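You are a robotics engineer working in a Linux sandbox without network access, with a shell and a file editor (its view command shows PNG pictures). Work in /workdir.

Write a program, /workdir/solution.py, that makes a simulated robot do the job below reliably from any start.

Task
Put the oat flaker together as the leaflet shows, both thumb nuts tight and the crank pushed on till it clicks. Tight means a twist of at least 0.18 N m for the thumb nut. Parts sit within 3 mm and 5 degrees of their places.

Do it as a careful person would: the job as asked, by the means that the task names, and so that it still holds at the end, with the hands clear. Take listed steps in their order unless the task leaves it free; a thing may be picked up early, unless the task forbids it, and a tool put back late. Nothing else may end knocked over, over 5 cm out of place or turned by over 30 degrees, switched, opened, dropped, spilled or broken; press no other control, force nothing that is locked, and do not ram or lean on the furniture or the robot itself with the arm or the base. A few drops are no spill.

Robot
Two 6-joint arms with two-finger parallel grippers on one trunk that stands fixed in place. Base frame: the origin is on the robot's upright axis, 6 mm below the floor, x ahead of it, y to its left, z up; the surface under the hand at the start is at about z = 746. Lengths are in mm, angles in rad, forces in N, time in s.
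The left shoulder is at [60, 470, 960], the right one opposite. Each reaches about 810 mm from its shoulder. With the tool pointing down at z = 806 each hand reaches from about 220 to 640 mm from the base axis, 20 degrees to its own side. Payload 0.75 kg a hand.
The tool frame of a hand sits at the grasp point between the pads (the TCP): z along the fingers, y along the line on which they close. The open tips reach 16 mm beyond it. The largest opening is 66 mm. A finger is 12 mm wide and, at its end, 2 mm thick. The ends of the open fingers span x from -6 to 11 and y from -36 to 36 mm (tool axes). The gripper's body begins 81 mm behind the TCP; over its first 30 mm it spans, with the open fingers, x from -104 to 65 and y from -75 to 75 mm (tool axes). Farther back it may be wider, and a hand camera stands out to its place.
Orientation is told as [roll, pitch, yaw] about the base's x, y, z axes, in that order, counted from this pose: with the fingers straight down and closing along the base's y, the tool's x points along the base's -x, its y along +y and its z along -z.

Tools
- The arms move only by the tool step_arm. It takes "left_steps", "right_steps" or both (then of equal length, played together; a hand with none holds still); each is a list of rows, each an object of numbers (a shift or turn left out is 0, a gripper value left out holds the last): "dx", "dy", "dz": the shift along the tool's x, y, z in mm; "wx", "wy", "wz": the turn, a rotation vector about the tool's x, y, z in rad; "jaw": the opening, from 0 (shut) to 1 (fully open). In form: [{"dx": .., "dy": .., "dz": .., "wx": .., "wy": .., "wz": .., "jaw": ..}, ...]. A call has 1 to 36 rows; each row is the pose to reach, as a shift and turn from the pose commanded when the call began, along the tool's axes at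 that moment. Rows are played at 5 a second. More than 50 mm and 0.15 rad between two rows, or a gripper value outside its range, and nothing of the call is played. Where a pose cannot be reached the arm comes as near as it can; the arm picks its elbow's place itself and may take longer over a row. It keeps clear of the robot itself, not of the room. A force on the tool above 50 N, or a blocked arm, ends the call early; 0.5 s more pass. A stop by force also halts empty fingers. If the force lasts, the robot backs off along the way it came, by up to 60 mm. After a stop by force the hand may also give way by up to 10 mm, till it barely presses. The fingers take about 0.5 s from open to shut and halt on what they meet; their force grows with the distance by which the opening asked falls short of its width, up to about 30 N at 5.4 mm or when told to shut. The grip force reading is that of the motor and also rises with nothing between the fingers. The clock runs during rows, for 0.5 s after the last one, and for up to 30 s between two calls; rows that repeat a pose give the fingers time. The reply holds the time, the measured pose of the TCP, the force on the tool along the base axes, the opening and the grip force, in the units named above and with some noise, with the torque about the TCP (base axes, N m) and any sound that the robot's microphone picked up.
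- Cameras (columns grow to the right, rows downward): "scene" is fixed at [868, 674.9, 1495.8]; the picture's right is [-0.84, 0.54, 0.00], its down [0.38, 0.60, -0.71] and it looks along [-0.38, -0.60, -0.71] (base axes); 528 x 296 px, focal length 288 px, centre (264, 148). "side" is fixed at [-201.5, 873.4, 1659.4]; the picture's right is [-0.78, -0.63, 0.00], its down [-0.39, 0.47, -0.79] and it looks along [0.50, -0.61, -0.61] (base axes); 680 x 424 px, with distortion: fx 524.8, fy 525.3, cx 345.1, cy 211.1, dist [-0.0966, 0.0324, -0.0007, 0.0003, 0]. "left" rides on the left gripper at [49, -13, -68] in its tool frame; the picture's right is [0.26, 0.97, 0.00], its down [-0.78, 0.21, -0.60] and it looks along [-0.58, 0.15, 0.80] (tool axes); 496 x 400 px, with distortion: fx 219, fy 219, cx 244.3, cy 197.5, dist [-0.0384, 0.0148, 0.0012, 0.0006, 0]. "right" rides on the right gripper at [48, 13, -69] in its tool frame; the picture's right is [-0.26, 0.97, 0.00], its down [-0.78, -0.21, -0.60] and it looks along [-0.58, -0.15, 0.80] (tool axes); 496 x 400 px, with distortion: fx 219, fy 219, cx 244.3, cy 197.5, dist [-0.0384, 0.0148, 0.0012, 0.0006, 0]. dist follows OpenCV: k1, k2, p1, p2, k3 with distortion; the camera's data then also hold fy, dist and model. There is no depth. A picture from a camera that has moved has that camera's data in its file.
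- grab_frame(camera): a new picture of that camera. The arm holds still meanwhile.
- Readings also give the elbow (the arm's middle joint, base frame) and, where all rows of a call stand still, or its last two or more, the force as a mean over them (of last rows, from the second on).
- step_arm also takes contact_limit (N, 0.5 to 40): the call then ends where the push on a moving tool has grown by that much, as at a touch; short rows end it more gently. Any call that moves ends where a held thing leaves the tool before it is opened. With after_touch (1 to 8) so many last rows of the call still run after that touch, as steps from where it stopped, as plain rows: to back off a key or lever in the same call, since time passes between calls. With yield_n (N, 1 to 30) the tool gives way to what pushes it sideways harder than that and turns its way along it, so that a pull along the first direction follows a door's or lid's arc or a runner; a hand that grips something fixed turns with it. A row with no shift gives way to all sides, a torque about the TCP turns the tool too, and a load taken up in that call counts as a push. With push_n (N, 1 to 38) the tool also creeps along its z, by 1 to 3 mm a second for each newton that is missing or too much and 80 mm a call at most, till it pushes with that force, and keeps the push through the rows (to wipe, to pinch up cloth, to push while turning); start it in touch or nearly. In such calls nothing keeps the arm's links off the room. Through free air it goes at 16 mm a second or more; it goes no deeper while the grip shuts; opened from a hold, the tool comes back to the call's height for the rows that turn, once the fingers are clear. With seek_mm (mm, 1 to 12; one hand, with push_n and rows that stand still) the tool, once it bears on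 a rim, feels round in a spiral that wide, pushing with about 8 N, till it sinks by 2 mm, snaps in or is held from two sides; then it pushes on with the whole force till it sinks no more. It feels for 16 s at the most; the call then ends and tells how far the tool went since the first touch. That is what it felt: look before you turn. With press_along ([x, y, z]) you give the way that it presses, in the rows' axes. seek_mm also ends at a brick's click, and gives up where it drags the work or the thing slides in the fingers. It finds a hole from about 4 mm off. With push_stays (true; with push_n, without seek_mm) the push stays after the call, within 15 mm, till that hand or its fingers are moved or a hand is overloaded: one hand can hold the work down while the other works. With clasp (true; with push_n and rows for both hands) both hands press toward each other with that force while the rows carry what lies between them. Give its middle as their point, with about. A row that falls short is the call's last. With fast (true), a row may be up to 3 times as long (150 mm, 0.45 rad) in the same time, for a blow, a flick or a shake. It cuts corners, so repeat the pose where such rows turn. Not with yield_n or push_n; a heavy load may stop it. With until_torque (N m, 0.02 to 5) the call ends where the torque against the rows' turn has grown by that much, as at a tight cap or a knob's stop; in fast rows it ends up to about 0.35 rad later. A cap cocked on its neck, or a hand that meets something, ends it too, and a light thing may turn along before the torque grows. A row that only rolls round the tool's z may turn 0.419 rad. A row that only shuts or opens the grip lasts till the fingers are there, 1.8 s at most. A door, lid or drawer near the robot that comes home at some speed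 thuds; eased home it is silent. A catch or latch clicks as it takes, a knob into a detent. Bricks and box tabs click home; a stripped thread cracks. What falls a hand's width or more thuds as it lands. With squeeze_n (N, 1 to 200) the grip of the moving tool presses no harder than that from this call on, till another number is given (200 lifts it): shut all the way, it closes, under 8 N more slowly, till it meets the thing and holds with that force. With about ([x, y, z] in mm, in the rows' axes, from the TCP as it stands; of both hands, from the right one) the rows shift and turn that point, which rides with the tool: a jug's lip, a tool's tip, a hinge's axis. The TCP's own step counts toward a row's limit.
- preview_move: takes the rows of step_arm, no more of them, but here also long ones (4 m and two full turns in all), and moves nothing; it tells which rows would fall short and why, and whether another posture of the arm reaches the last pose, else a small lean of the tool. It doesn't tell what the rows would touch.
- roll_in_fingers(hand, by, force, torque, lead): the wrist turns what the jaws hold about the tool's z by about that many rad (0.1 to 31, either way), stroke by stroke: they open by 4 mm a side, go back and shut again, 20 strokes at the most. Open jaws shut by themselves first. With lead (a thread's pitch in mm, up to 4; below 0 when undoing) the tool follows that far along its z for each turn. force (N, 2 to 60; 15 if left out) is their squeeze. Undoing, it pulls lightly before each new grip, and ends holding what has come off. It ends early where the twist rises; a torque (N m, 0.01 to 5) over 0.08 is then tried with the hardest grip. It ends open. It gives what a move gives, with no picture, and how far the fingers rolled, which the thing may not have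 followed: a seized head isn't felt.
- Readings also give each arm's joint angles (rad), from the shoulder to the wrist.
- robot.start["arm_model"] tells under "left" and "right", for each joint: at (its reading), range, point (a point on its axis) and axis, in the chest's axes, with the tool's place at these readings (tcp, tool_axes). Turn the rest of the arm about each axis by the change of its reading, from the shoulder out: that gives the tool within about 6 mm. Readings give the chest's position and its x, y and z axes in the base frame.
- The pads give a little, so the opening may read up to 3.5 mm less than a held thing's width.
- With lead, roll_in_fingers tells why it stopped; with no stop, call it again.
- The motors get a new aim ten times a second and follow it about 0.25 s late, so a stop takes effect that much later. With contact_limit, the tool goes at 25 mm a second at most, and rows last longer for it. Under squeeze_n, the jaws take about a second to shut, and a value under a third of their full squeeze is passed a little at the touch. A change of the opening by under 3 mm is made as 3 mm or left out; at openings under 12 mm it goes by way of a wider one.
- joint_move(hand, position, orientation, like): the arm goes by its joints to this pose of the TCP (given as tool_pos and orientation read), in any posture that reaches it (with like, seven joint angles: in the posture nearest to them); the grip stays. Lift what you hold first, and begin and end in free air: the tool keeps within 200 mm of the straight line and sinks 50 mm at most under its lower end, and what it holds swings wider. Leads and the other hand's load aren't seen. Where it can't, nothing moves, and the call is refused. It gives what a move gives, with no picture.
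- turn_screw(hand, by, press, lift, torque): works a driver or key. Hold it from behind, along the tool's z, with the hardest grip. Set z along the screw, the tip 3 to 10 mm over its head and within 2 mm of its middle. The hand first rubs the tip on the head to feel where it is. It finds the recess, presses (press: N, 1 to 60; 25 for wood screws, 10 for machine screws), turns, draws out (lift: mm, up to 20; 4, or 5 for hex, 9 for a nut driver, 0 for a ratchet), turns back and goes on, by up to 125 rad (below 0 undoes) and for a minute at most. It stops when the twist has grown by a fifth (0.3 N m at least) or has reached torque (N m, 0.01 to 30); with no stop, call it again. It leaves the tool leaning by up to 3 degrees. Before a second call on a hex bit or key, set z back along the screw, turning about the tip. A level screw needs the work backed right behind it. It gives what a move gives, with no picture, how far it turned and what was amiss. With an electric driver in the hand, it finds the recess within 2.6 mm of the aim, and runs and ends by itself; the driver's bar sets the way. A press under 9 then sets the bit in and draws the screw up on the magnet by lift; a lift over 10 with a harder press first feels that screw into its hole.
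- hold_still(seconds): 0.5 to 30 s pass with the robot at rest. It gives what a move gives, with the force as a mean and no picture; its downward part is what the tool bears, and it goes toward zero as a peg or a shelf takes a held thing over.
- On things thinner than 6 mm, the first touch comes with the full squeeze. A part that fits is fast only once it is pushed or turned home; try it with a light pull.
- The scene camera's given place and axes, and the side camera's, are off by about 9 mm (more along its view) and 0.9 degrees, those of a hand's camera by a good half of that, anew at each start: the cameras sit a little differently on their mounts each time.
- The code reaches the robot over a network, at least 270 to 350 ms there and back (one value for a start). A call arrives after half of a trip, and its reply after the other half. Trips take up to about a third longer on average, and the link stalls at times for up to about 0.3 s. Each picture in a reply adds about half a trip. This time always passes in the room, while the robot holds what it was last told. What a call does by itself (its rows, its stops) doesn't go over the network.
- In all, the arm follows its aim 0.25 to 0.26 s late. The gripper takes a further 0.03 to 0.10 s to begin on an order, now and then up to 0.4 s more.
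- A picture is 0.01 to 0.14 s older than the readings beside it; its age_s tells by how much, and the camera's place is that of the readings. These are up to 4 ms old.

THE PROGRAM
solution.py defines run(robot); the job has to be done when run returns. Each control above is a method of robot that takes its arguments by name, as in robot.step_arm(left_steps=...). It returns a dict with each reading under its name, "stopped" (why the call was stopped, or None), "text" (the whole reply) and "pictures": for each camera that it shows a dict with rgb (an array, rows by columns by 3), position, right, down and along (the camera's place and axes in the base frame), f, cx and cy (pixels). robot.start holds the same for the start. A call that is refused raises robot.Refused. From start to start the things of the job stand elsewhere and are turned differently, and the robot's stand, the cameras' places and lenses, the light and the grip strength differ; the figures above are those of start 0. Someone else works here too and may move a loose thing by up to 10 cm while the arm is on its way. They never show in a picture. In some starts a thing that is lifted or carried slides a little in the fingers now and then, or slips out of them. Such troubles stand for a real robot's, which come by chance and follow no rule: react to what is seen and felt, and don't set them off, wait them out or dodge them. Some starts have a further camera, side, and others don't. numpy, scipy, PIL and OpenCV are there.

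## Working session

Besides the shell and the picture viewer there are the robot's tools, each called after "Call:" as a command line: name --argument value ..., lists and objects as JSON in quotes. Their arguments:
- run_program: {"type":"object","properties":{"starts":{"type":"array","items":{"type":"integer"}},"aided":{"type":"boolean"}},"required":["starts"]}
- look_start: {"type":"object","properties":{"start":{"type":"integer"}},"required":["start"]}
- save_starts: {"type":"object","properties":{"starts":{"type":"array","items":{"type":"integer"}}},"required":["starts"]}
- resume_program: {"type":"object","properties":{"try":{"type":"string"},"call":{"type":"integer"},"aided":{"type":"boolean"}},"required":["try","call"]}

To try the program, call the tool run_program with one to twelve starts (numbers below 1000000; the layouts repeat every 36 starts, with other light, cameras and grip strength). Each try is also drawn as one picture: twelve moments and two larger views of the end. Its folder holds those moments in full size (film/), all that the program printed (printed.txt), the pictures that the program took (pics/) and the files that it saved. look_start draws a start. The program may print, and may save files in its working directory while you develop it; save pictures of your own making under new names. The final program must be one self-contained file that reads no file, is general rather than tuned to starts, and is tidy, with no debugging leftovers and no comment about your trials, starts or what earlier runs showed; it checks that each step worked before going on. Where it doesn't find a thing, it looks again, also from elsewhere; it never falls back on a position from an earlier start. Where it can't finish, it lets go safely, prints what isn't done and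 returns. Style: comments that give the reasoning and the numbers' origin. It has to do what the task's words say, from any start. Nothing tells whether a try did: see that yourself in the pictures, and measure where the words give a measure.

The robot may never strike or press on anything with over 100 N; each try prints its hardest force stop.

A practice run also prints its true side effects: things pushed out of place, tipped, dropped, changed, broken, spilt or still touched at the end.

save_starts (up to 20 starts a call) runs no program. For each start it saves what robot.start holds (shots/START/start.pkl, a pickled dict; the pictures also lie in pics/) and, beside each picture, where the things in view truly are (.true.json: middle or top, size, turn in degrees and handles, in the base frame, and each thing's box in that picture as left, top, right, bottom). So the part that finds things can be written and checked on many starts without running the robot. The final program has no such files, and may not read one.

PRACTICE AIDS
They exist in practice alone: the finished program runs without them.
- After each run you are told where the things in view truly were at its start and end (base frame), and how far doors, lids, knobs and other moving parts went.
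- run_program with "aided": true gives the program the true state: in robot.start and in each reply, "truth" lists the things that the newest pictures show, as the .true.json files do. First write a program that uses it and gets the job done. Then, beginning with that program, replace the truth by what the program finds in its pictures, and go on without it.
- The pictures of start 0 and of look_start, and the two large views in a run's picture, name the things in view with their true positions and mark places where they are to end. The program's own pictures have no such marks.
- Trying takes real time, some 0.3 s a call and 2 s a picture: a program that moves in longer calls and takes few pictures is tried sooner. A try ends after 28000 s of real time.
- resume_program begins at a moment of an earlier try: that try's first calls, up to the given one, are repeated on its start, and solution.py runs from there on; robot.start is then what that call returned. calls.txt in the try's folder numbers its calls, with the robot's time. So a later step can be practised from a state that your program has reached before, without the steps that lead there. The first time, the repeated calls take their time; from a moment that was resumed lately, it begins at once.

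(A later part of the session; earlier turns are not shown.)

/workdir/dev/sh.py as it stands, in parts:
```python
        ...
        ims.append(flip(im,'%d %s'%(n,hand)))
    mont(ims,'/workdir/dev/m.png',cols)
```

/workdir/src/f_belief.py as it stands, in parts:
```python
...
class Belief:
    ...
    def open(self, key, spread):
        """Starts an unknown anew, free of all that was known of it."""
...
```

Call:
run_program --starts '[1001,1002,1003,1004,1005,1006,1007,1008,1009,1010,1011,1012]'

```text
start 1001: the program ran to its end; ended at 2341 s after 796 calls; force stops 0; side effects: none; picture: runs/048_start1001/film.png
truly, at the start (base frame, mm): flaker side middle [549.0, 293.0, 795.0], turned -100.0 degrees; bearing block middle [514.0, 172.0, 748.0], turned -103.0 degrees; bearing clamp middle [430.0, 183.0, 746.0], turned -100.0 degrees; flaker side middle [539.0, 234.0, 795.0], turned -100.0 degrees; bearing block middle [503.0, 107.0, 748.0], turned 44.0 degrees; bearing clamp middle [419.0, 119.0, 746.0], turned -100.0 degrees; flake cup middle [352.0, 302.0, 764.0], turned -115.0 degrees; top plate middle [322.0, 181.0, 745.0], turned -100.0 degrees; flaker brush middle [419.0, 237.0, 796.0], turned -100.0 degrees; short roller middle [244.0, -355.0, 760.0], turned 173.0 degrees; long roller middle [317.0, -376.0, 760.0], turned 173.0 degrees; hopper middle [446.0, -306.0, 781.0], turned -121.0 degrees; hopper lid middle [441.0, -492.0, 757.0], turned -97.0 degrees; thumb nut middle [564.0, 346.0, 742.0], turned 23.0 degrees; thumb nut middle [333.0, 54.0, 742.0], turned -74.0 degrees; crank middle [257.0, -496.0, 749.0], turned -7.0 degrees
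truly, at the end (base frame, mm): flaker side middle [437.0, -51.0, 808.0], turned -97.0 degrees; bearing block middle [438.0, -51.0, 845.0], turned -97.0 degrees; bearing clamp middle [424.0, -162.0, 863.0], turned -97.0 degrees; flaker side middle [424.0, -162.0, 808.0], turned 83.0 degrees; bearing block middle [424.0, -161.0, 845.0], turned -97.0 degrees; bearing clamp middle [437.0, -51.0, 863.0], turned -97.0 degrees; flake cup middle [431.0, -106.0, 777.0], turned -13.0 degrees; top plate middle [431.0, -106.0, 878.0], turned -97.0 degrees; flaker brush middle [389.0, -18.0, 815.0], turned 89.0 degrees; short roller middle [448.0, -106.0, 850.0], turned -7.0 degrees; long roller middle [412.0, -118.0, 850.0], turned 173.0 degrees; hopper middle [431.0, -106.0, 913.0], turned -171.0 degrees; hopper lid middle [431.0, -106.0, 967.0], turned -29.0 degrees; thumb nut middle [437.0, -52.0, 893.0], turned -128.0 degrees; thumb nut middle [424.0, -162.0, 893.0], turned 75.0 degrees; crank middle [404.0, -212.0, 814.0], turned -6.0 degrees
The oat flaker is together

start 1002: the program ran to its end; ended at 2377 s after 916 calls; force stops 0; side effects: none; picture: runs/048_start1002/film.png
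truly, at the start (base frame, mm): flaker side middle [547.0, 420.0, 796.0], turned -82.0 degrees; bearing block middle [591.0, 299.0, 751.0], turned -16.0 degrees; bearing clamp middle [508.0, 295.0, 749.0], turned -90.0 degrees; flaker side middle [555.0, 363.0, 796.0], turned -82.0 degrees; bearing block middle [583.0, 237.0, 751.0], turned -82.0 degrees; bearing clamp middle [459.0, 228.0, 749.0], turned 139.0 degrees; flake cup middle [341.0, 379.0, 766.0], turned -143.0 degrees; top plate middle [372.0, 251.0, 748.0], turned -82.0 degrees; flaker brush middle [444.0, 330.0, 796.0], turned -82.0 degrees; short roller middle [416.0, -239.0, 762.0], turned -172.0 degrees; long roller middle [489.0, -241.0, 762.0], turned -172.0 degrees; hopper middle [611.0, -189.0, 782.0], turned -82.0 degrees; hopper lid middle [633.0, -319.0, 759.0], turned -82.0 degrees; thumb nut middle [492.0, 160.0, 745.0], turned 150.0 degrees; thumb nut middle [324.0, 449.0, 745.0], turned 130.0 degrees; crank middle [463.0, -368.0, 752.0], turned 8.0 degrees
truly, at the end (base frame, mm): flaker side middle [539.0, -39.0, 808.0], turned 97.0 degrees; bearing block middle [526.0, 67.0, 844.0], turned 98.0 degrees; bearing clamp middle [539.0, -40.0, 861.0], turned 97.0 degrees; flaker side middle [526.0, 66.0, 808.0], turned -82.0 degrees; bearing block middle [540.0, -39.0, 844.0], turned -83.0 degrees; bearing clamp middle [526.0, 67.0, 861.0], turned 98.0 degrees; flake cup middle [533.0, 15.0, 778.0], turned -11.0 degrees; top plate middle [533.0, 14.0, 875.0], turned 97.0 degrees; flaker brush middle [473.0, 87.0, 815.0], turned 16.0 degrees; short roller middle [550.0, 14.0, 848.0], turned 7.0 degrees; long roller middle [518.0, 0.0, 848.0], turned -173.0 degrees; hopper middle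 [533.0, 14.0, 909.0], turned -10.0 degrees; hopper lid middle [533.0, 15.0, 961.0], turned -122.0 degrees; thumb nut middle [526.0, 67.0, 891.0], turned 54.0 degrees; thumb nut middle [540.0, -39.0, 891.0], turned -135.0 degrees; crank middle [532.0, -89.0, 814.0], turned 8.0 degrees
The oat flaker is together

start 1003: the program ran to its end; ended at 2158 s after 839 calls; force stops 0; side effects: none; picture: runs/048_start1003/film.png
truly, at the start (base frame, mm): flaker side middle [625.0, 239.0, 799.0], turned -100.0 degrees; bearing block middle [620.0, 89.0, 752.0], turned -107.0 degrees; bearing clamp middle [552.0, 127.0, 750.0], turned 165.0 degrees; flaker side middle [615.0, 181.0, 799.0], turned -100.0 degrees; bearing block middle [602.0, 48.0, 752.0], turned -100.0 degrees; bearing clamp middle [488.0, 126.0, 750.0], turned -30.0 degrees; flake cup middle [473.0, 269.0, 768.0], turned 11.0 degrees; top plate middle [398.0, 128.0, 749.0], turned -100.0 degrees; flaker brush middle [495.0, 184.0, 799.0], turned -100.0 degrees; short roller middle [279.0, -365.0, 764.0], turned 173.0 degrees; long roller middle [350.0, -386.0, 764.0], turned 173.0 degrees; hopper middle [486.0, -367.0, 784.0], turned -97.0 degrees; hopper lid middle [458.0, -503.0, 761.0], turned 112.0 degrees; thumb nut middle [350.0, 268.0, 746.0], turned -169.0 degrees; thumb nut middle [328.0, 135.0, 746.0], turned -150.0 degrees; crank middle [291.0, -506.0, 753.0], turned -7.0 degrees
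truly, at the end (base frame, mm): flaker side middle [492.0, -91.0, 812.0], turned 80.0 degrees; bearing block middle [492.0, -91.0, 848.0], turned 80.0 degrees; bearing clamp middle [492.0, -92.0, 866.0], turned 80.0 degrees; flaker side middle [474.0, -200.0, 812.0], turned 81.0 degrees; bearing block middle [474.0, -200.0, 848.0], turned 81.0 degrees; bearing clamp middle [474.0, -200.0, 866.0], turned 80.0 degrees; flake cup middle [483.0, -145.0, 781.0], turned -59.0 degrees; top plate middle [483.0, -145.0, 881.0], turned -100.0 degrees; flaker brush middle [447.0, -56.0, 818.0], turned -18.0 degrees; short roller middle [500.0, -148.0, 853.0], turned -10.0 degrees; long roller middle [463.0, -157.0, 853.0], turned 170.0 degrees; hopper middle [483.0, -145.0, 916.0], turned 176.0 degrees; hopper lid middle [483.0, -145.0, 970.0], turned -33.0 degrees; thumb nut middle [493.0, -91.0, 897.0], turned -18.0 degrees; thumb nut middle [474.0, -200.0, 897.0], turned -106.0 degrees; crank middle [449.0, -250.0, 817.0], turned -9.0 degrees
The oat flaker is together

start 1004: the program ran to its end; ended at 1854 s after 712 calls; force stops 0; side effects: none; picture: runs/048_start1004/film.png
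truly, at the start (base frame, mm): flaker side middle [547.0, 158.0, 806.0], turned -101.0 degrees; bearing block middle [533.0, 34.0, 760.0], turned -101.0 degrees; bearing clamp middle [429.0, 54.0, 758.0], turned -101.0 degrees; flaker side middle [536.0, 102.0, 806.0], turned -101.0 degrees; bearing block middle [521.0, -28.0, 760.0], turned -101.0 degrees; bearing clamp middle [417.0, -8.0, 758.0], turned -101.0 degrees; flake cup middle [435.0, 170.0, 776.0], turned -101.0 degrees; top plate middle [324.0, 55.0, 757.0], turned -101.0 degrees; flaker brush middle [419.0, 107.0, 806.0], turned -101.0 degrees; short roller middle [243.0, -418.0, 772.0], turned 166.0 degrees; long roller middle [310.0, -447.0, 772.0], turned 166.0 degrees; hopper middle [444.0, -444.0, 792.0], turned -104.0 degrees; hopper lid middle [389.0, -581.0, 769.0], turned -55.0 degrees; thumb nut middle [640.0, 234.0, 754.0], turned -102.0 degrees; thumb nut middle [313.0, 196.0, 760.0], turned -66.0 degrees; crank middle [238.0, -556.0, 761.0], turned -14.0 degrees
truly, at the end (base frame, mm): flaker side middle [421.0, -241.0, 818.0], turned 80.0 degrees; bearing block middle [421.0, -241.0, 854.0], turned 80.0 degrees; bearing clamp middle [420.0, -241.0, 872.0], turned -100.0 degrees; flaker side middle [441.0, -135.0, 818.0], turned 79.0 degrees; bearing block middle [440.0, -135.0, 854.0], turned -101.0 degrees; bearing clamp middle [440.0, -135.0, 872.0], turned -101.0 degrees; flake cup middle [431.0, -188.0, 788.0], turned 159.0 degrees; top plate middle [430.0, -187.0, 886.0], turned 79.0 degrees; flaker brush middle [396.0, -99.0, 825.0], turned -21.0 degrees; short roller middle [447.0, -191.0, 859.0], turned 170.0 degrees; long roller middle [412.0, -194.0, 859.0], turned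 170.0 degrees; hopper middle [431.0, -187.0, 920.0], turned 133.0 degrees; hopper lid middle [431.0, -187.0, 973.0], turned -125.0 degrees; thumb nut middle [441.0, -135.0, 902.0], turned 53.0 degrees; thumb nut middle [421.0, -241.0, 902.0], turned 175.0 degrees; crank middle [393.0, -283.0, 824.0], turned 170.0 degrees
The oat flaker is together

start 1005: the program ran to its end; ended at 2111 s after 797 calls; force stops 0; side effects: none; picture: runs/048_start1005/film.png
truly, at the start (base frame, mm): flaker side middle [442.0, 358.0, 801.0], turned -83.0 degrees; bearing block middle [493.0, 252.0, 757.0], turned -147.0 degrees; bearing clamp middle [366.0, 227.0, 755.0], turned -83.0 degrees; flaker side middle [449.0, 303.0, 801.0], turned -83.0 degrees; bearing block middle [475.0, 180.0, 757.0], turned -83.0 degrees; bearing clamp middle [354.0, 157.0, 755.0], turned 98.0 degrees; flake cup middle [336.0, 335.0, 772.0], turned -83.0 degrees; top plate middle [260.0, 210.0, 754.0], turned -90.0 degrees; flaker brush middle [341.0, 272.0, 801.0], turned -83.0 degrees; short roller middle [382.0, -311.0, 768.0], turned -160.0 degrees; long roller middle [451.0, -297.0, 768.0], turned -160.0 degrees; hopper middle [556.0, -222.0, 787.0], turned -70.0 degrees; hopper lid middle [605.0, -341.0, 765.0], turned -70.0 degrees; thumb nut middle [487.0, 465.0, 751.0], turned 125.0 degrees; thumb nut middle [437.0, 239.0, 756.0], turned -54.0 degrees; crank middle [453.0, -423.0, 758.0], turned 20.0 degrees
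truly, at the end (base frame, mm): flaker side middle [468.0, -49.0, 813.0], turned 103.0 degrees; bearing block middle [468.0, -49.0, 847.0], turned 103.0 degrees; bearing clamp middle [468.0, -50.0, 864.0], turned 103.0 degrees; flaker side middle [444.0, 52.0, 813.0], turned -77.0 degrees; bearing block middle [445.0, 52.0, 847.0], turned -77.0 degrees; bearing clamp middle [444.0, 52.0, 864.0], turned -77.0 degrees; flake cup middle [457.0, 2.0, 784.0], turned 10.0 degrees; top plate middle [456.0, 2.0, 878.0], turned 103.0 degrees; flaker brush middle [391.0, 66.0, 819.0], turned 110.0 degrees; short roller middle [472.0, 5.0, 852.0], turned 13.0 degrees; long roller middle [443.0, -15.0, 852.0], turned -167.0 degrees; hopper middle [456.0, 2.0, 911.0], turned -28.0 degrees; hopper lid middle [457.0, 2.0, 962.0], turned -101.0 degrees; thumb nut middle [444.0, 52.0, 893.0], turned 154.0 degrees; thumb nut middle [468.0, -49.0, 893.0], turned -133.0 degrees; crank middle [466.0, -100.0, 818.0], turned 13.0 degrees
The oat flaker is together

start 1006: the program ran to its end; ended at 1748 s after 658 calls; force stops 0; side effects: none; picture: runs/048_start1006/film.png
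truly, at the start (base frame, mm): flaker side middle [501.0, 421.0, 795.0], turned -88.0 degrees; bearing block middle [516.0, 299.0, 750.0], turned -88.0 degrees; bearing clamp middle [412.0, 295.0, 748.0], turned -88.0 degrees; flaker side middle [504.0, 365.0, 795.0], turned -88.0 degrees; bearing block middle [519.0, 238.0, 750.0], turned -88.0 degrees; bearing clamp middle [429.0, 237.0, 748.0], turned 56.0 degrees; flake cup middle [391.0, 407.0, 765.0], turned -88.0 degrees; top plate middle [312.0, 271.0, 747.0], turned -88.0 degrees; flaker brush middle [391.0, 343.0, 795.0], turned -88.0 degrees; short roller middle [382.0, -280.0, 761.0], turned -173.0 degrees; long roller middle [453.0, -282.0, 761.0], turned -173.0 degrees; hopper middle [575.0, -233.0, 781.0], turned -83.0 degrees; hopper lid middle [558.0, -387.0, 758.0], turned 23.0 degrees; thumb nut middle [318.0, 375.0, 749.0], turned 122.0 degrees; thumb nut middle [307.0, 142.0, 744.0], turned -14.0 degrees; crank middle [426.0, -407.0, 751.0], turned 7.0 degrees
truly, at the end (base frame, mm): flaker side middle [481.0, 61.0, 807.0], turned 95.0 degrees; bearing block middle [481.0, 61.0, 842.0], turned -85.0 degrees; bearing clamp middle [491.0, -43.0, 859.0], turned 96.0 degrees; flaker side middle [491.0, -43.0, 807.0], turned 95.0 degrees; bearing block middle [490.0, -44.0, 842.0], turned -85.0 degrees; bearing clamp middle [480.0, 62.0, 859.0], turned -85.0 degrees; flake cup middle [485.0, 8.0, 777.0], turned -20.0 degrees; top plate middle [486.0, 9.0, 873.0], turned 95.0 degrees; flaker brush middle [430.0, 83.0, 813.0], turned -6.0 degrees; short roller middle [502.0, 11.0, 846.0], turned 5.0 degrees; long roller middle [470.0, -5.0, 846.0], turned -175.0 degrees; hopper middle [487.0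, 10.0, 907.0], turned -35.0 degrees; hopper lid middle [487.0, 10.0, 958.0], turned 156.0 degrees; thumb nut middle [491.0, -44.0, 888.0], turned -40.0 degrees; thumb nut middle [481.0, 61.0, 888.0], turned -65.0 degrees; crank middle [480.0, -94.0, 813.0], turned 6.0 degrees
The oat flaker is together

start 1007: the program ran to its end; ended at 2184 s after 804 calls; force stops 0; side effects: none; picture: runs/048_start1007/film.png
truly, at the start (base frame, mm): flaker side middle [530.0, 365.0, 796.0], turned -85.0 degrees; bearing block middle [542.0, 242.0, 750.0], turned -28.0 degrees; bearing clamp middle [445.0, 229.0, 748.0], turned -85.0 degrees; flaker side middle [536.0, 306.0, 796.0], turned -85.0 degrees; bearing block middle [539.0, 181.0, 750.0], turned -81.0 degrees; bearing clamp middle [451.0, 166.0, 748.0], turned -85.0 degrees; flake cup middle [417.0, 344.0, 766.0], turned -85.0 degrees; top plate middle [343.0, 200.0, 747.0], turned -85.0 degrees; flaker brush middle [421.0, 278.0, 797.0], turned -85.0 degrees; short roller middle [323.0, -282.0, 762.0], turned 179.0 degrees; long roller middle [396.0, -295.0, 762.0], turned 179.0 degrees; hopper middle [528.0, -261.0, 782.0], turned -91.0 degrees; hopper lid middle [509.0, -395.0, 759.0], turned -67.0 degrees; thumb nut middle [646.0, 376.0, 744.0], turned 173.0 degrees; thumb nut middle [303.0, 340.0, 749.0], turned -82.0 degrees; crank middle [350.0, -419.0, 751.0], turned -1.0 degrees
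truly, at the end (base frame, mm): flaker side middle [486.0, -95.0, 809.0], turned -89.0 degrees; bearing block middle [484.0, 14.0, 846.0], turned 92.0 degrees; bearing clamp middle [486.0, -95.0, 863.0], turned -89.0 degrees; flaker side middle [485.0, 14.0, 809.0], turned -89.0 degrees; bearing block middle [487.0, -96.0, 846.0], turned -89.0 degrees; bearing clamp middle [485.0, 14.0, 863.0], turned -85.0 degrees; flake cup middle [486.0, -42.0, 778.0], turned -23.0 degrees; top plate middle [485.0, -41.0, 878.0], turned 91.0 degrees; flaker brush middle [433.0, 41.0, 815.0], turned 10.0 degrees; short roller middle [503.0, -37.0, 850.0], turned 1.0 degrees; long roller middle [468.0, -54.0, 850.0], turned -179.0 degrees; hopper middle [485.0, -41.0, 912.0], turned -135.0 degrees; hopper lid middle [486.0, -40.0, 966.0], turned -171.0 degrees; thumb nut middle [484.0, 14.0, 893.0], turned 67.0 degrees; thumb nut middle [486.0, -96.0, 893.0], turned -66.0 degrees; crank middle [471.0, -147.0, 815.0], turned 2.0 degrees
The oat flaker is together

start 1008: the program ran to its end; ended at 2449 s after 930 calls; force stops 0; side effects: none; picture: runs/048_start1008/film.png
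truly, at the start (base frame, mm): flaker side middle [587.0, 387.0, 806.0], turned -81.0 degrees; bearing block middle [622.0, 467.0, 756.0], turned 112.0 degrees; bearing clamp middle [402.0, 349.0, 759.0], turned -142.0 degrees; flaker side middle [596.0, 330.0, 806.0], turned -81.0 degrees; bearing block middle [625.0, 205.0, 760.0], turned -81.0 degrees; bearing clamp middle [487.0, 240.0, 759.0], turned 84.0 degrees; flake cup middle [479.0, 360.0, 776.0], turned -81.0 degrees; top plate middle [415.0, 216.0, 758.0], turned -81.0 degrees; flaker brush middle [486.0, 296.0, 806.0], turned -81.0 degrees; short roller middle [459.0, -298.0, 772.0], turned 178.0 degrees; long roller middle [530.0, -312.0, 772.0], turned 178.0 degrees; hopper middle [659.0, -281.0, 792.0], turned -92.0 degrees; hopper lid middle [633.0, -408.0, 769.0], turned 147.0 degrees; thumb nut middle [354.0, 437.0, 755.0], turned 75.0 degrees; thumb nut middle [450.0, 458.0, 755.0], turned 7.0 degrees; crank middle [484.0, -432.0, 761.0], turned -2.0 degrees
truly, at the end (base frame, mm): flaker side middle [554.0, 55.0, 818.0], turned -89.0 degrees; bearing block middle [556.0, -51.0, 854.0], turned 91.0 degrees; bearing clamp middle [554.0, 56.0, 871.0], turned -90.0 degrees; flaker side middle [555.0, -51.0, 818.0], turned -89.0 degrees; bearing block middle [554.0, 56.0, 854.0], turned -89.0 degrees; bearing clamp middle [555.0, -51.0, 871.0], turned -89.0 degrees; flake cup middle [556.0, 1.0, 788.0], turned -18.0 degrees; top plate middle [555.0, 3.0, 885.0], turned -89.0 degrees; flaker brush middle [505.0, 81.0, 824.0], turned 22.0 degrees; short roller middle [572.0, 3.0, 858.0], turned 1.0 degrees; long roller middle [538.0, -10.0, 858.0], turned -179.0 degrees; hopper middle [555.0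, 3.0, 919.0], turned -105.0 degrees; hopper lid middle [555.0, 4.0, 971.0], turned -106.0 degrees; thumb nut middle [556.0, -52.0, 900.0], turned -130.0 degrees; thumb nut middle [554.0, 55.0, 900.0], turned -134.0 degrees; crank middle [540.0, -100.0, 824.0], turned 6.0 degrees
The oat flaker is together

start 1009: the program ran to its end; ended at 2164 s after 834 calls; force stops 0; side effects: none; picture: runs/048_start1009/film.png
truly, at the start (base frame, mm): flaker side middle [536.0, 425.0, 793.0], turned -82.0 degrees; bearing block middle [590.0, 306.0, 747.0], turned 164.0 degrees; bearing clamp middle [456.0, 161.0, 741.0], turned -95.0 degrees; flaker side middle [544.0, 368.0, 793.0], turned -82.0 degrees; bearing block middle [639.0, 354.0, 743.0], turned -170.0 degrees; bearing clamp middle [413.0, 262.0, 745.0], turned 15.0 degrees; flake cup middle [428.0, 420.0, 763.0], turned -123.0 degrees; top plate middle [358.0, 252.0, 744.0], turned -82.0 degrees; flaker brush middle [432.0, 334.0, 794.0], turned -82.0 degrees; short roller middle [411.0, -304.0, 759.0], turned -173.0 degrees; long roller middle [484.0, -307.0, 759.0], turned -173.0 degrees; hopper middle [610.0, -256.0, 779.0], turned -83.0 degrees; hopper lid middle [643.0, -393.0, 756.0], turned 148.0 degrees; thumb nut middle [512.0, 273.0, 746.0], turned -76.0 degrees; thumb nut middle [283.0, 288.0, 742.0], turned -63.0 degrees; crank middle [456.0, -436.0, 748.0], turned 7.0 degrees
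truly, at the end (base frame, mm): flaker side middle [516.0, 67.0, 806.0], turned 98.0 degrees; bearing block middle [516.0, 67.0, 842.0], turned 97.0 degrees; bearing clamp middle [529.0, -40.0, 860.0], turned -82.0 degrees; flaker side middle [529.0, -41.0, 806.0], turned 98.0 degrees; bearing block middle [529.0, -41.0, 842.0], turned 98.0 degrees; bearing clamp middle [516.0, 67.0, 860.0], turned -82.0 degrees; flake cup middle [524.0, 13.0, 776.0], turned -43.0 degrees; top plate middle [522.0, 13.0, 874.0], turned 98.0 degrees; flaker brush middle [462.0, 87.0, 812.0], turned 16.0 degrees; short roller middle [540.0, 16.0, 847.0], turned 7.0 degrees; long roller middle [507.0, -3.0, 847.0], turned -173.0 degrees; hopper middle [522.0, 13.0, 909.0], turned -53.0 degrees; hopper lid middle [522.0, 13.0, 962.0], turned -110.0 degrees; thumb nut middle [516.0, 67.0, 890.0], turned -91.0 degrees; thumb nut middle [530.0, -41.0, 890.0], turned 71.0 degrees; crank middle [520.0, -94.0, 812.0], turned 7.0 degrees
The oat flaker is together

start 1010: the program ran to its end; ended at 2546 s after 948 calls; force stops 0; side effects: none; picture: runs/048_start1010/film.png
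truly, at the start (base frame, mm): flaker side middle [561.0, 251.0, 799.0], turned -99.0 degrees; bearing block middle [552.0, 127.0, 754.0], turned -99.0 degrees; bearing clamp middle [467.0, 146.0, 752.0], turned -87.0 degrees; flaker side middle [552.0, 195.0, 799.0], turned -99.0 degrees; bearing block middle [462.0, 73.0, 754.0], turned -117.0 degrees; bearing clamp middle [413.0, 25.0, 747.0], turned 82.0 degrees; flake cup middle [449.0, 259.0, 769.0], turned -99.0 degrees; top plate middle [344.0, 140.0, 751.0], turned -99.0 degrees; flaker brush middle [436.0, 195.0, 800.0], turned -99.0 degrees; short roller middle [250.0, -410.0, 765.0], turned 168.0 degrees; long roller middle [318.0, -436.0, 765.0], turned 168.0 degrees; hopper middle [466.0, -391.0, 785.0], turned -8.0 degrees; hopper lid middle [438.0, -534.0, 763.0], turned 10.0 degrees; thumb nut middle [450.0, 329.0, 748.0], turned 22.0 degrees; thumb nut middle [590.0, 306.0, 748.0], turned -150.0 degrees; crank middle [252.0, -547.0, 755.0], turned -12.0 degrees
truly, at the end (base frame, mm): flaker side middle [422.0, -187.0, 812.0], turned -99.0 degrees; bearing block middle [423.0, -186.0, 847.0], turned -99.0 degrees; bearing clamp middle [438.0, -81.0, 864.0], turned 82.0 degrees; flaker side middle [438.0, -81.0, 812.0], turned 82.0 degrees; bearing block middle [438.0, -81.0, 847.0], turned 82.0 degrees; bearing clamp middle [423.0, -187.0, 864.0], turned -99.0 degrees; flake cup middle [431.0, -134.0, 782.0], turned -31.0 degrees; top plate middle [430.0, -134.0, 879.0], turned -99.0 degrees; flaker brush middle [393.0, -47.0, 818.0], turned 117.0 degrees; short roller middle [448.0, -134.0, 852.0], turned 172.0 degrees; long roller middle [412.0, -145.0, 852.0], turned 171.0 degrees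; hopper middle [430.0, -134.0, 913.0], turned -139.0 degrees; hopper lid middle [430.0, -133.0, 965.0], turned -90.0 degrees; thumb nut middle [438.0, -81.0, 894.0], turned 2.0 degrees; thumb nut middle [422.0, -187.0, 894.0], turned 77.0 degrees; crank middle [398.0, -234.0, 817.0], turned 171.0 degrees
The oat flaker is together

start 1011: the program ran to its end; ended at 2198 s after 856 calls; force stops 0; side effects: none; picture: runs/048_start1011/film.png
truly, at the start (base frame, mm): flaker side middle [550.0, 333.0, 789.0], turned -90.0 degrees; bearing block middle [658.0, 166.0, 740.0], turned 0.0 degrees; bearing clamp middle [538.0, 202.0, 742.0], turned 130.0 degrees; flaker side middle [550.0, 276.0, 789.0], turned -90.0 degrees; bearing block middle [428.0, 187.0, 744.0], turned 91.0 degrees; bearing clamp middle [471.0, 128.0, 742.0], turned 77.0 degrees; flake cup middle [440.0, 324.0, 759.0], turned -90.0 degrees; top plate middle [355.0, 192.0, 741.0], turned -90.0 degrees; flaker brush middle [437.0, 260.0, 789.0], turned -90.0 degrees; short roller middle [364.0, -377.0, 755.0], turned 176.0 degrees; long roller middle [434.0, -393.0, 755.0], turned 176.0 degrees; hopper middle [562.0, -367.0, 775.0], turned -94.0 degrees; hopper lid middle [575.0, -519.0, 753.0], turned 132.0 degrees; thumb nut middle [576.0, 49.0, 739.0], turned -162.0 degrees; thumb nut middle [327.0, 277.0, 743.0], turned -174.0 degrees; crank middle [384.0, -511.0, 745.0], turned -4.0 degrees
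truly, at the end (base frame, mm): flaker side middle [493.0, -167.0, 801.0], turned 89.0 degrees; bearing block middle [493.0, -167.0, 837.0], turned 89.0 degrees; bearing clamp middle [494.0, -62.0, 853.0], turned 88.0 degrees; flaker side middle [494.0, -62.0, 801.0], turned 90.0 degrees; bearing block middle [494.0, -62.0, 836.0], turned -90.0 degrees; bearing clamp middle [493.0, -168.0, 853.0], turned -91.0 degrees; flake cup middle [494.0, -116.0, 772.0], turned -75.0 degrees; top plate middle [494.0, -115.0, 868.0], turned -91.0 degrees; flaker brush middle [446.0, -35.0, 807.0], turned 103.0 degrees; short roller middle [510.0, -115.0, 841.0], turned -1.0 degrees; long roller middle [477.0, -126.0, 841.0], turned 179.0 degrees; hopper middle [494.0, -115.0, 901.0], turned 17.0 degrees; hopper lid middle [494.0, -115.0, 953.0], turned 178.0 degrees; thumb nut middle [495.0, -62.0, 883.0], turned -59.0 degrees; thumb nut middle [493.0, -168.0, 883.0], turned 119.0 degrees; crank middle [479.0, -215.0, 807.0], turned 0.0 degrees
The oat flaker is together

start 1012: the program ran to its end; ended at 2439 s after 898 calls; force stops 0; side effects: none; picture: runs/048_start1012/film.png
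truly, at the start (base frame, mm): flaker side middle [614.0, 247.0, 795.0], turned -98.0 degrees; bearing block middle [607.0, 120.0, 749.0], turned -98.0 degrees; bearing clamp middle [523.0, 118.0, 747.0], turned -57.0 degrees; flaker side middle [606.0, 189.0, 795.0], turned -98.0 degrees; bearing block middle [598.0, 56.0, 749.0], turned -98.0 degrees; bearing clamp middle [491.0, 71.0, 747.0], turned -98.0 degrees; flake cup middle [486.0, 256.0, 765.0], turned -177.0 degrees; top plate middle [393.0, 129.0, 746.0], turned -98.0 degrees; flaker brush middle [487.0, 188.0, 796.0], turned -98.0 degrees; short roller middle [310.0, -359.0, 760.0], turned 167.0 degrees; long roller middle [379.0, -386.0, 760.0], turned 167.0 degrees; hopper middle [535.0, -346.0, 781.0], turned -146.0 degrees; hopper lid middle [491.0, -513.0, 758.0], turned -103.0 degrees; thumb nut middle [405.0, 327.0, 745.0], turned -158.0 degrees; thumb nut middle [339.0, 269.0, 743.0], turned -89.0 degrees; crank middle [309.0, -499.0, 750.0], turned -13.0 degrees
truly, at the end (base frame, mm): flaker side middle [492.0, -155.0, 808.0], turned -89.0 degrees; bearing block middle [493.0, -265.0, 845.0], turned -90.0 degrees; bearing clamp middle [491.0, -156.0, 863.0], turned -89.0 degrees; flaker side middle [493.0, -265.0, 808.0], turned 91.0 degrees; bearing block middle [492.0, -155.0, 845.0], turned -89.0 degrees; bearing clamp middle [493.0, -266.0, 863.0], turned -90.0 degrees; flake cup middle [492.0, -210.0, 777.0], turned -93.0 degrees; top plate middle [492.0, -210.0, 877.0], turned 91.0 degrees; flaker brush middle [440.0, -128.0, 815.0], turned 179.0 degrees; short roller middle [510.0, -211.0, 849.0], turned 1.0 degrees; long roller middle [475.0, -223.0, 849.0], turned -179.0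 degrees; hopper middle [492.0, -209.0, 912.0], turned 151.0 degrees; hopper lid middle [492.0, -209.0, 966.0], turned 80.0 degrees; thumb nut middle [492.0, -155.0, 893.0], turned -33.0 degrees; thumb nut middle [494.0, -265.0, 893.0], turned -116.0 degrees; crank middle [476.0, -317.0, 814.0], turned 45.0 degrees
The oat flaker is together
```

View /workdir/runs/048_start1012/film.png

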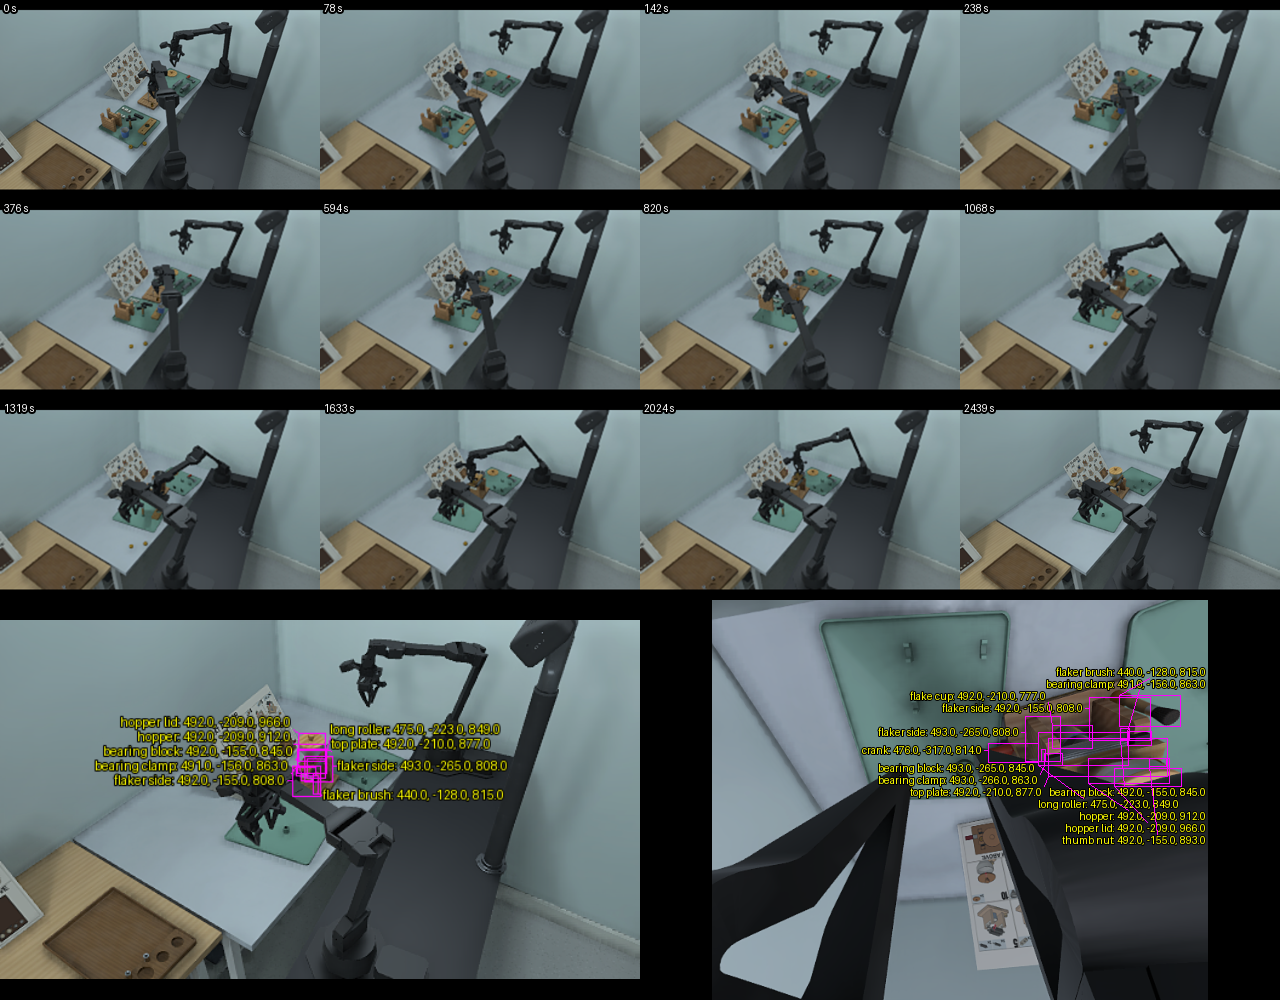

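```bash
cd /workdir; cp solution.py dev/final_048.py; ls runs/048_start1012 runs/048_start1012/film; cat runs/048_start10*/calls.txt | awk '{$1="";$2="";$3=""; print}' | sort | uniq -c | sort -nr | head; for r in runs/048_start10*; do echo -n "$(ls $r/pics/*.png | wc -l) "; done; ls runs/048_start1012/pics | tail -4
```

```text
runs/048_start1012:
calls.txt
film
film.png
pics
printed.txt
solution.py

runs/048_start1012/film:
00_0s.png
01_78s.png
02_142s.png
03_238s.png
04_376s.png
05_594s.png
06_820s.png
07_1068s.png
08_1319s.png
09_1633s.png
10_2024s.png
11_2439s.png
   7545    step_arm
   2405    grab_frame
     38    joint_move
207 211 204 186 184 167 183 198 200 240 211 262 958_left.json
958_left.png
963_right.json
963_right.png
```

```bash
cd /workdir; sed -n 5p dev/bases.txt; awk '$2>125 && $2<260' runs/048_start1012/calls.txt | awk '{printf "%s:%s%s ",$1,$2,substr($4,1,1)}'; echo; ls runs/048_start1012/pics/*.png | sed 's/.*\///; s/.png//' | tr '\n' ' ' | cut -c1-700; echo; ls runs/048_start1012/pics/*.png | sed 's/.*\///; s/.png//' | tail -20 | tr '\n' ' '; cat > dev/pm.py <<'EOF'
"""pm.py RUN i,i,..|a:b scale cols: the run's own pictures by their order"""
import sys,glob,cv2,numpy as np,os
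fs=sorted(glob.glob('/workdir/runs/%s/pics/*.png'%sys.argv[1]),key=lambda f:int(os.path.basename(f).split('_')[0])); fs=[f for f in fs if not os.path.basename(f).startswith('000')]
sel=[]
for a in sys.argv[2].split(','): sel+=list(range(*map(int,a.split(':')))) if ':' in a else [int(a)]
s=float(sys.argv[3]); cols=int(sys.argv[4]); ims=[]
ts=[l.split()[1] for l in open('/workdir/runs/%s/calls.txt'%sys.argv[1]) if 'grab_frame' in l]
for i in sel:
    im=np.ascontiguousarray(cv2.resize(cv2.imread(fs[i]),None,fx=s,fy=s,interpolation=cv2.INTER_AREA)[::-1,::-1]); cv2.putText(im,'%d %s %ss'%(i%len(fs),fs[i].split('_')[-1][0],ts[i]),(3,14),0,.45,(0,255,255),1); ims.append(im)
while len(ims)%cols: ims.append(ims[0]*0)
cv2.imwrite('/workdir/dev/m.png',np.vstack([np.hstack(ims[i:i+cols]) for i in range(0,len(ims),cols)]))
EOF
```

```text
4 29976 484 -147 [210. 150.] -7 dL 749 dR 533 z 734.0
48:133.7s 49:134.1g 50:137.7s 51:138.1g 52:141.8s 53:142.2g 54:156.8s 55:157.2g 56:160.7s 57:161.1g 58:167.8s 59:168.2g 60:172.4s 61:172.8g 62:177.7s 63:178.1g 64:181.2s 65:181.6g 66:187.9s 67:188.2g 68:189.8s 69:190.2g 70:201.4s 71:201.9g 72:211.9s 73:212.2g 74:218.3s 75:218.7g 76:221.8s 77:222.2g 78:225.0s 79:227.4s 80:230.1s 81:230.5g 82:234.7s 83:235.1g 84:238.2s 85:240.3s 86:242.5s 87:245.3s 88:247.5s 89:250.8s 90:258.8s 91:259.3g 
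000_left 000_right 000_scene 000_side 005_right 007_right 010_right 012_right 015_right 018_right 020_right 023_right 026_right 028_right 032_left 035_left 037_left 040_left 043_left 046_left 048_left 051_left 053_left 056_left 058_left 061_left 064_left 066_left 069_left 072_left 074_left 077_left 079_left 082_left 084_left 087_left 089_left 092_left 094_left 097_left 099_left 104_left 106_left 116_left 121_right 124_left 127_left 129_left 131_left 133_left 136_left 138_left 140_left 142_left 145_left 147_left 150_left 152_left 154_left 156_left 159_left 161_left 163_left 166_left 168_left 170_left 172_left 175_left 177_left 179_left 181_left 184_left 186_left 189_right 191_right 194_right 

891_right 893_right 897_right 899_right 904_right 906_right 908_right 912_right 915_left 922_right 935_right 939_right 941_right 943_right 947_right 951_right 952_left 957_right 958_left 963_right 
```

```bash
cd /workdir; python dev/pm.py 048_start1012 17:37,-7,-6,-3,-1 0.5 6
```

```text
(no output)
```

View /workdir/dev/m.png

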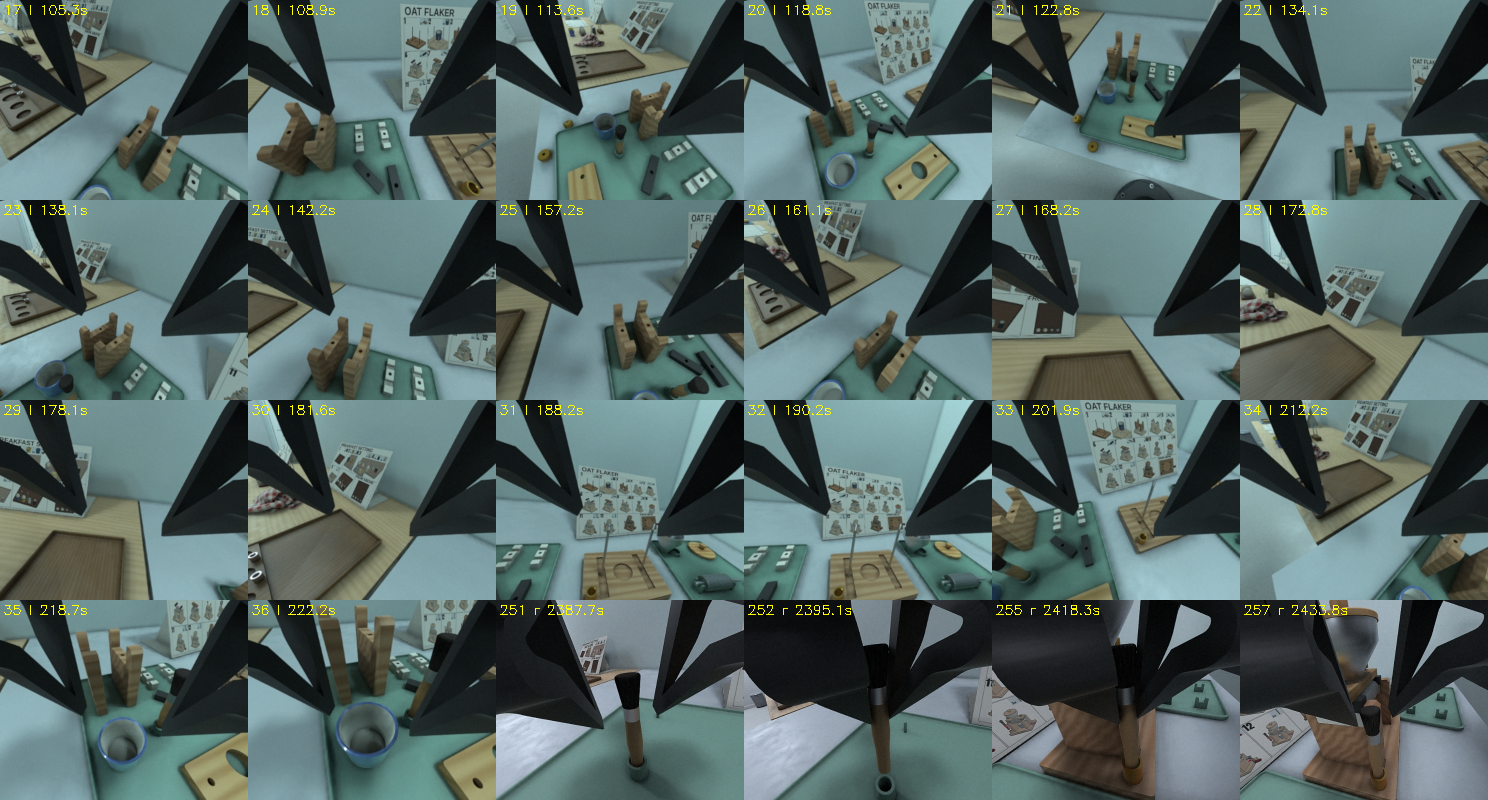

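```bash
cd /workdir; python - <<'EOF'
import cv2,glob,numpy as np
fs=sorted(glob.glob('runs/048_start1012/film/*.png')); ims=[]
for f in fs:
    im=cv2.imread(f); h,w=im.shape[:2]; c=im[int(h*.2):int(h*.85),int(w*.22):int(w*.68)]; c=cv2.resize(c,(370,294),interpolation=cv2.INTER_CUBIC); cv2.putText(c,f.split('_')[-1],(3,14),0,.5,(0,255,255),1); ims.append(c)
print(h,w); cv2.imwrite('dev/m.png',np.vstack([np.hstack(ims[i:i+4]) for i in (0,4,8)]))
EOF
ls -d runs/*_start4 runs/*_start40 runs/*_start76 2>/dev/null; for r in $(ls -d runs/*_start4 runs/*_start40); do echo $r; grep -E "BODY (base|left tray)" $r/log.txt | cut -c1-80; done 2>/dev/null | tail -24
```

```text
400 640
runs/011_start4
runs/035_start4
runs/038_start40
runs/011_start4
  50  103.2 BODY base [ 486.2 -140.8  816.2] yaw -8 tilt 0.0 
  50  103.2 BODY base [ 486.2 -140.8  816.2] yaw -8 tilt 0.0 
runs/035_start4
  51  143.5 BODY base [ 485.6 -142.3  815.1] yaw -8 tilt 0.0 
  51  143.5 BODY left tray [507.9 165.2 750.3] yaw -8 tilt 0.3 
1481 3403.2 BODY base [ 484.8 -140.9  813.4] yaw -8 tilt 0.2 
1481 3403.2 BODY left tray [506.6 162.4 750.4] yaw -8 tilt 0.3 
runs/038_start40
  43  115.2 BODY base [ 486.5 -140.8  813.3] yaw -8 tilt 0.0 
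  43  115.2 BODY left tray [507.9 166.2 749.3] yaw -7 tilt 0.2 
1065 2735.9 BODY base [ 485.1 -139.4  812.7] yaw -8 tilt 0.3 
1065 2735.9 BODY left tray [505.9 163.8 749.7] yaw -7 tilt 0.3 
```

View /workdir/dev/m.png

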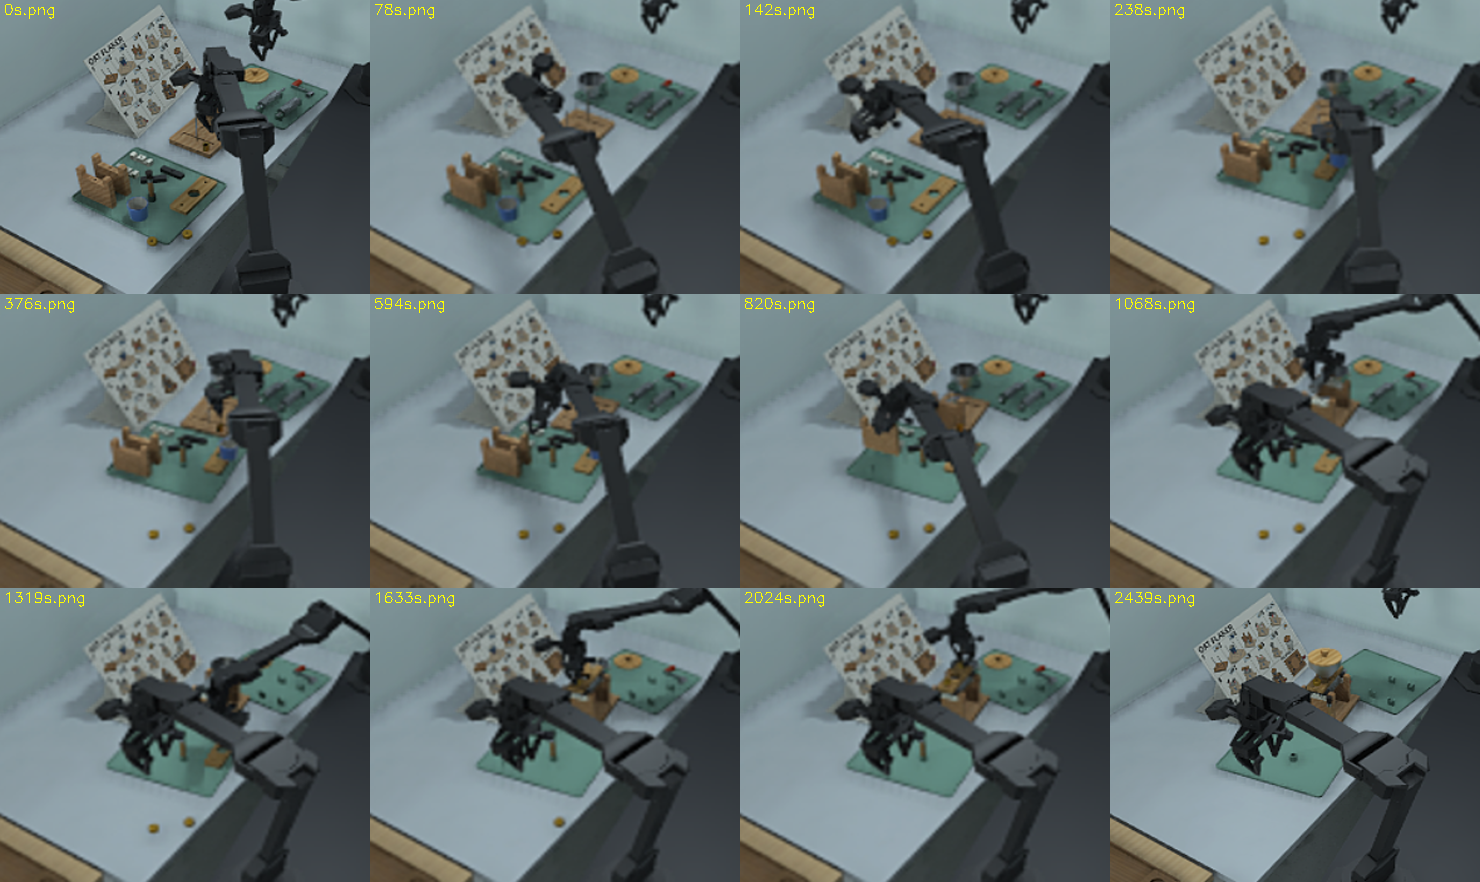

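```bash
cd /workdir; python dev/pm.py 048_start1012 33,35:42 0.75 4
```

```text
(no output)
```

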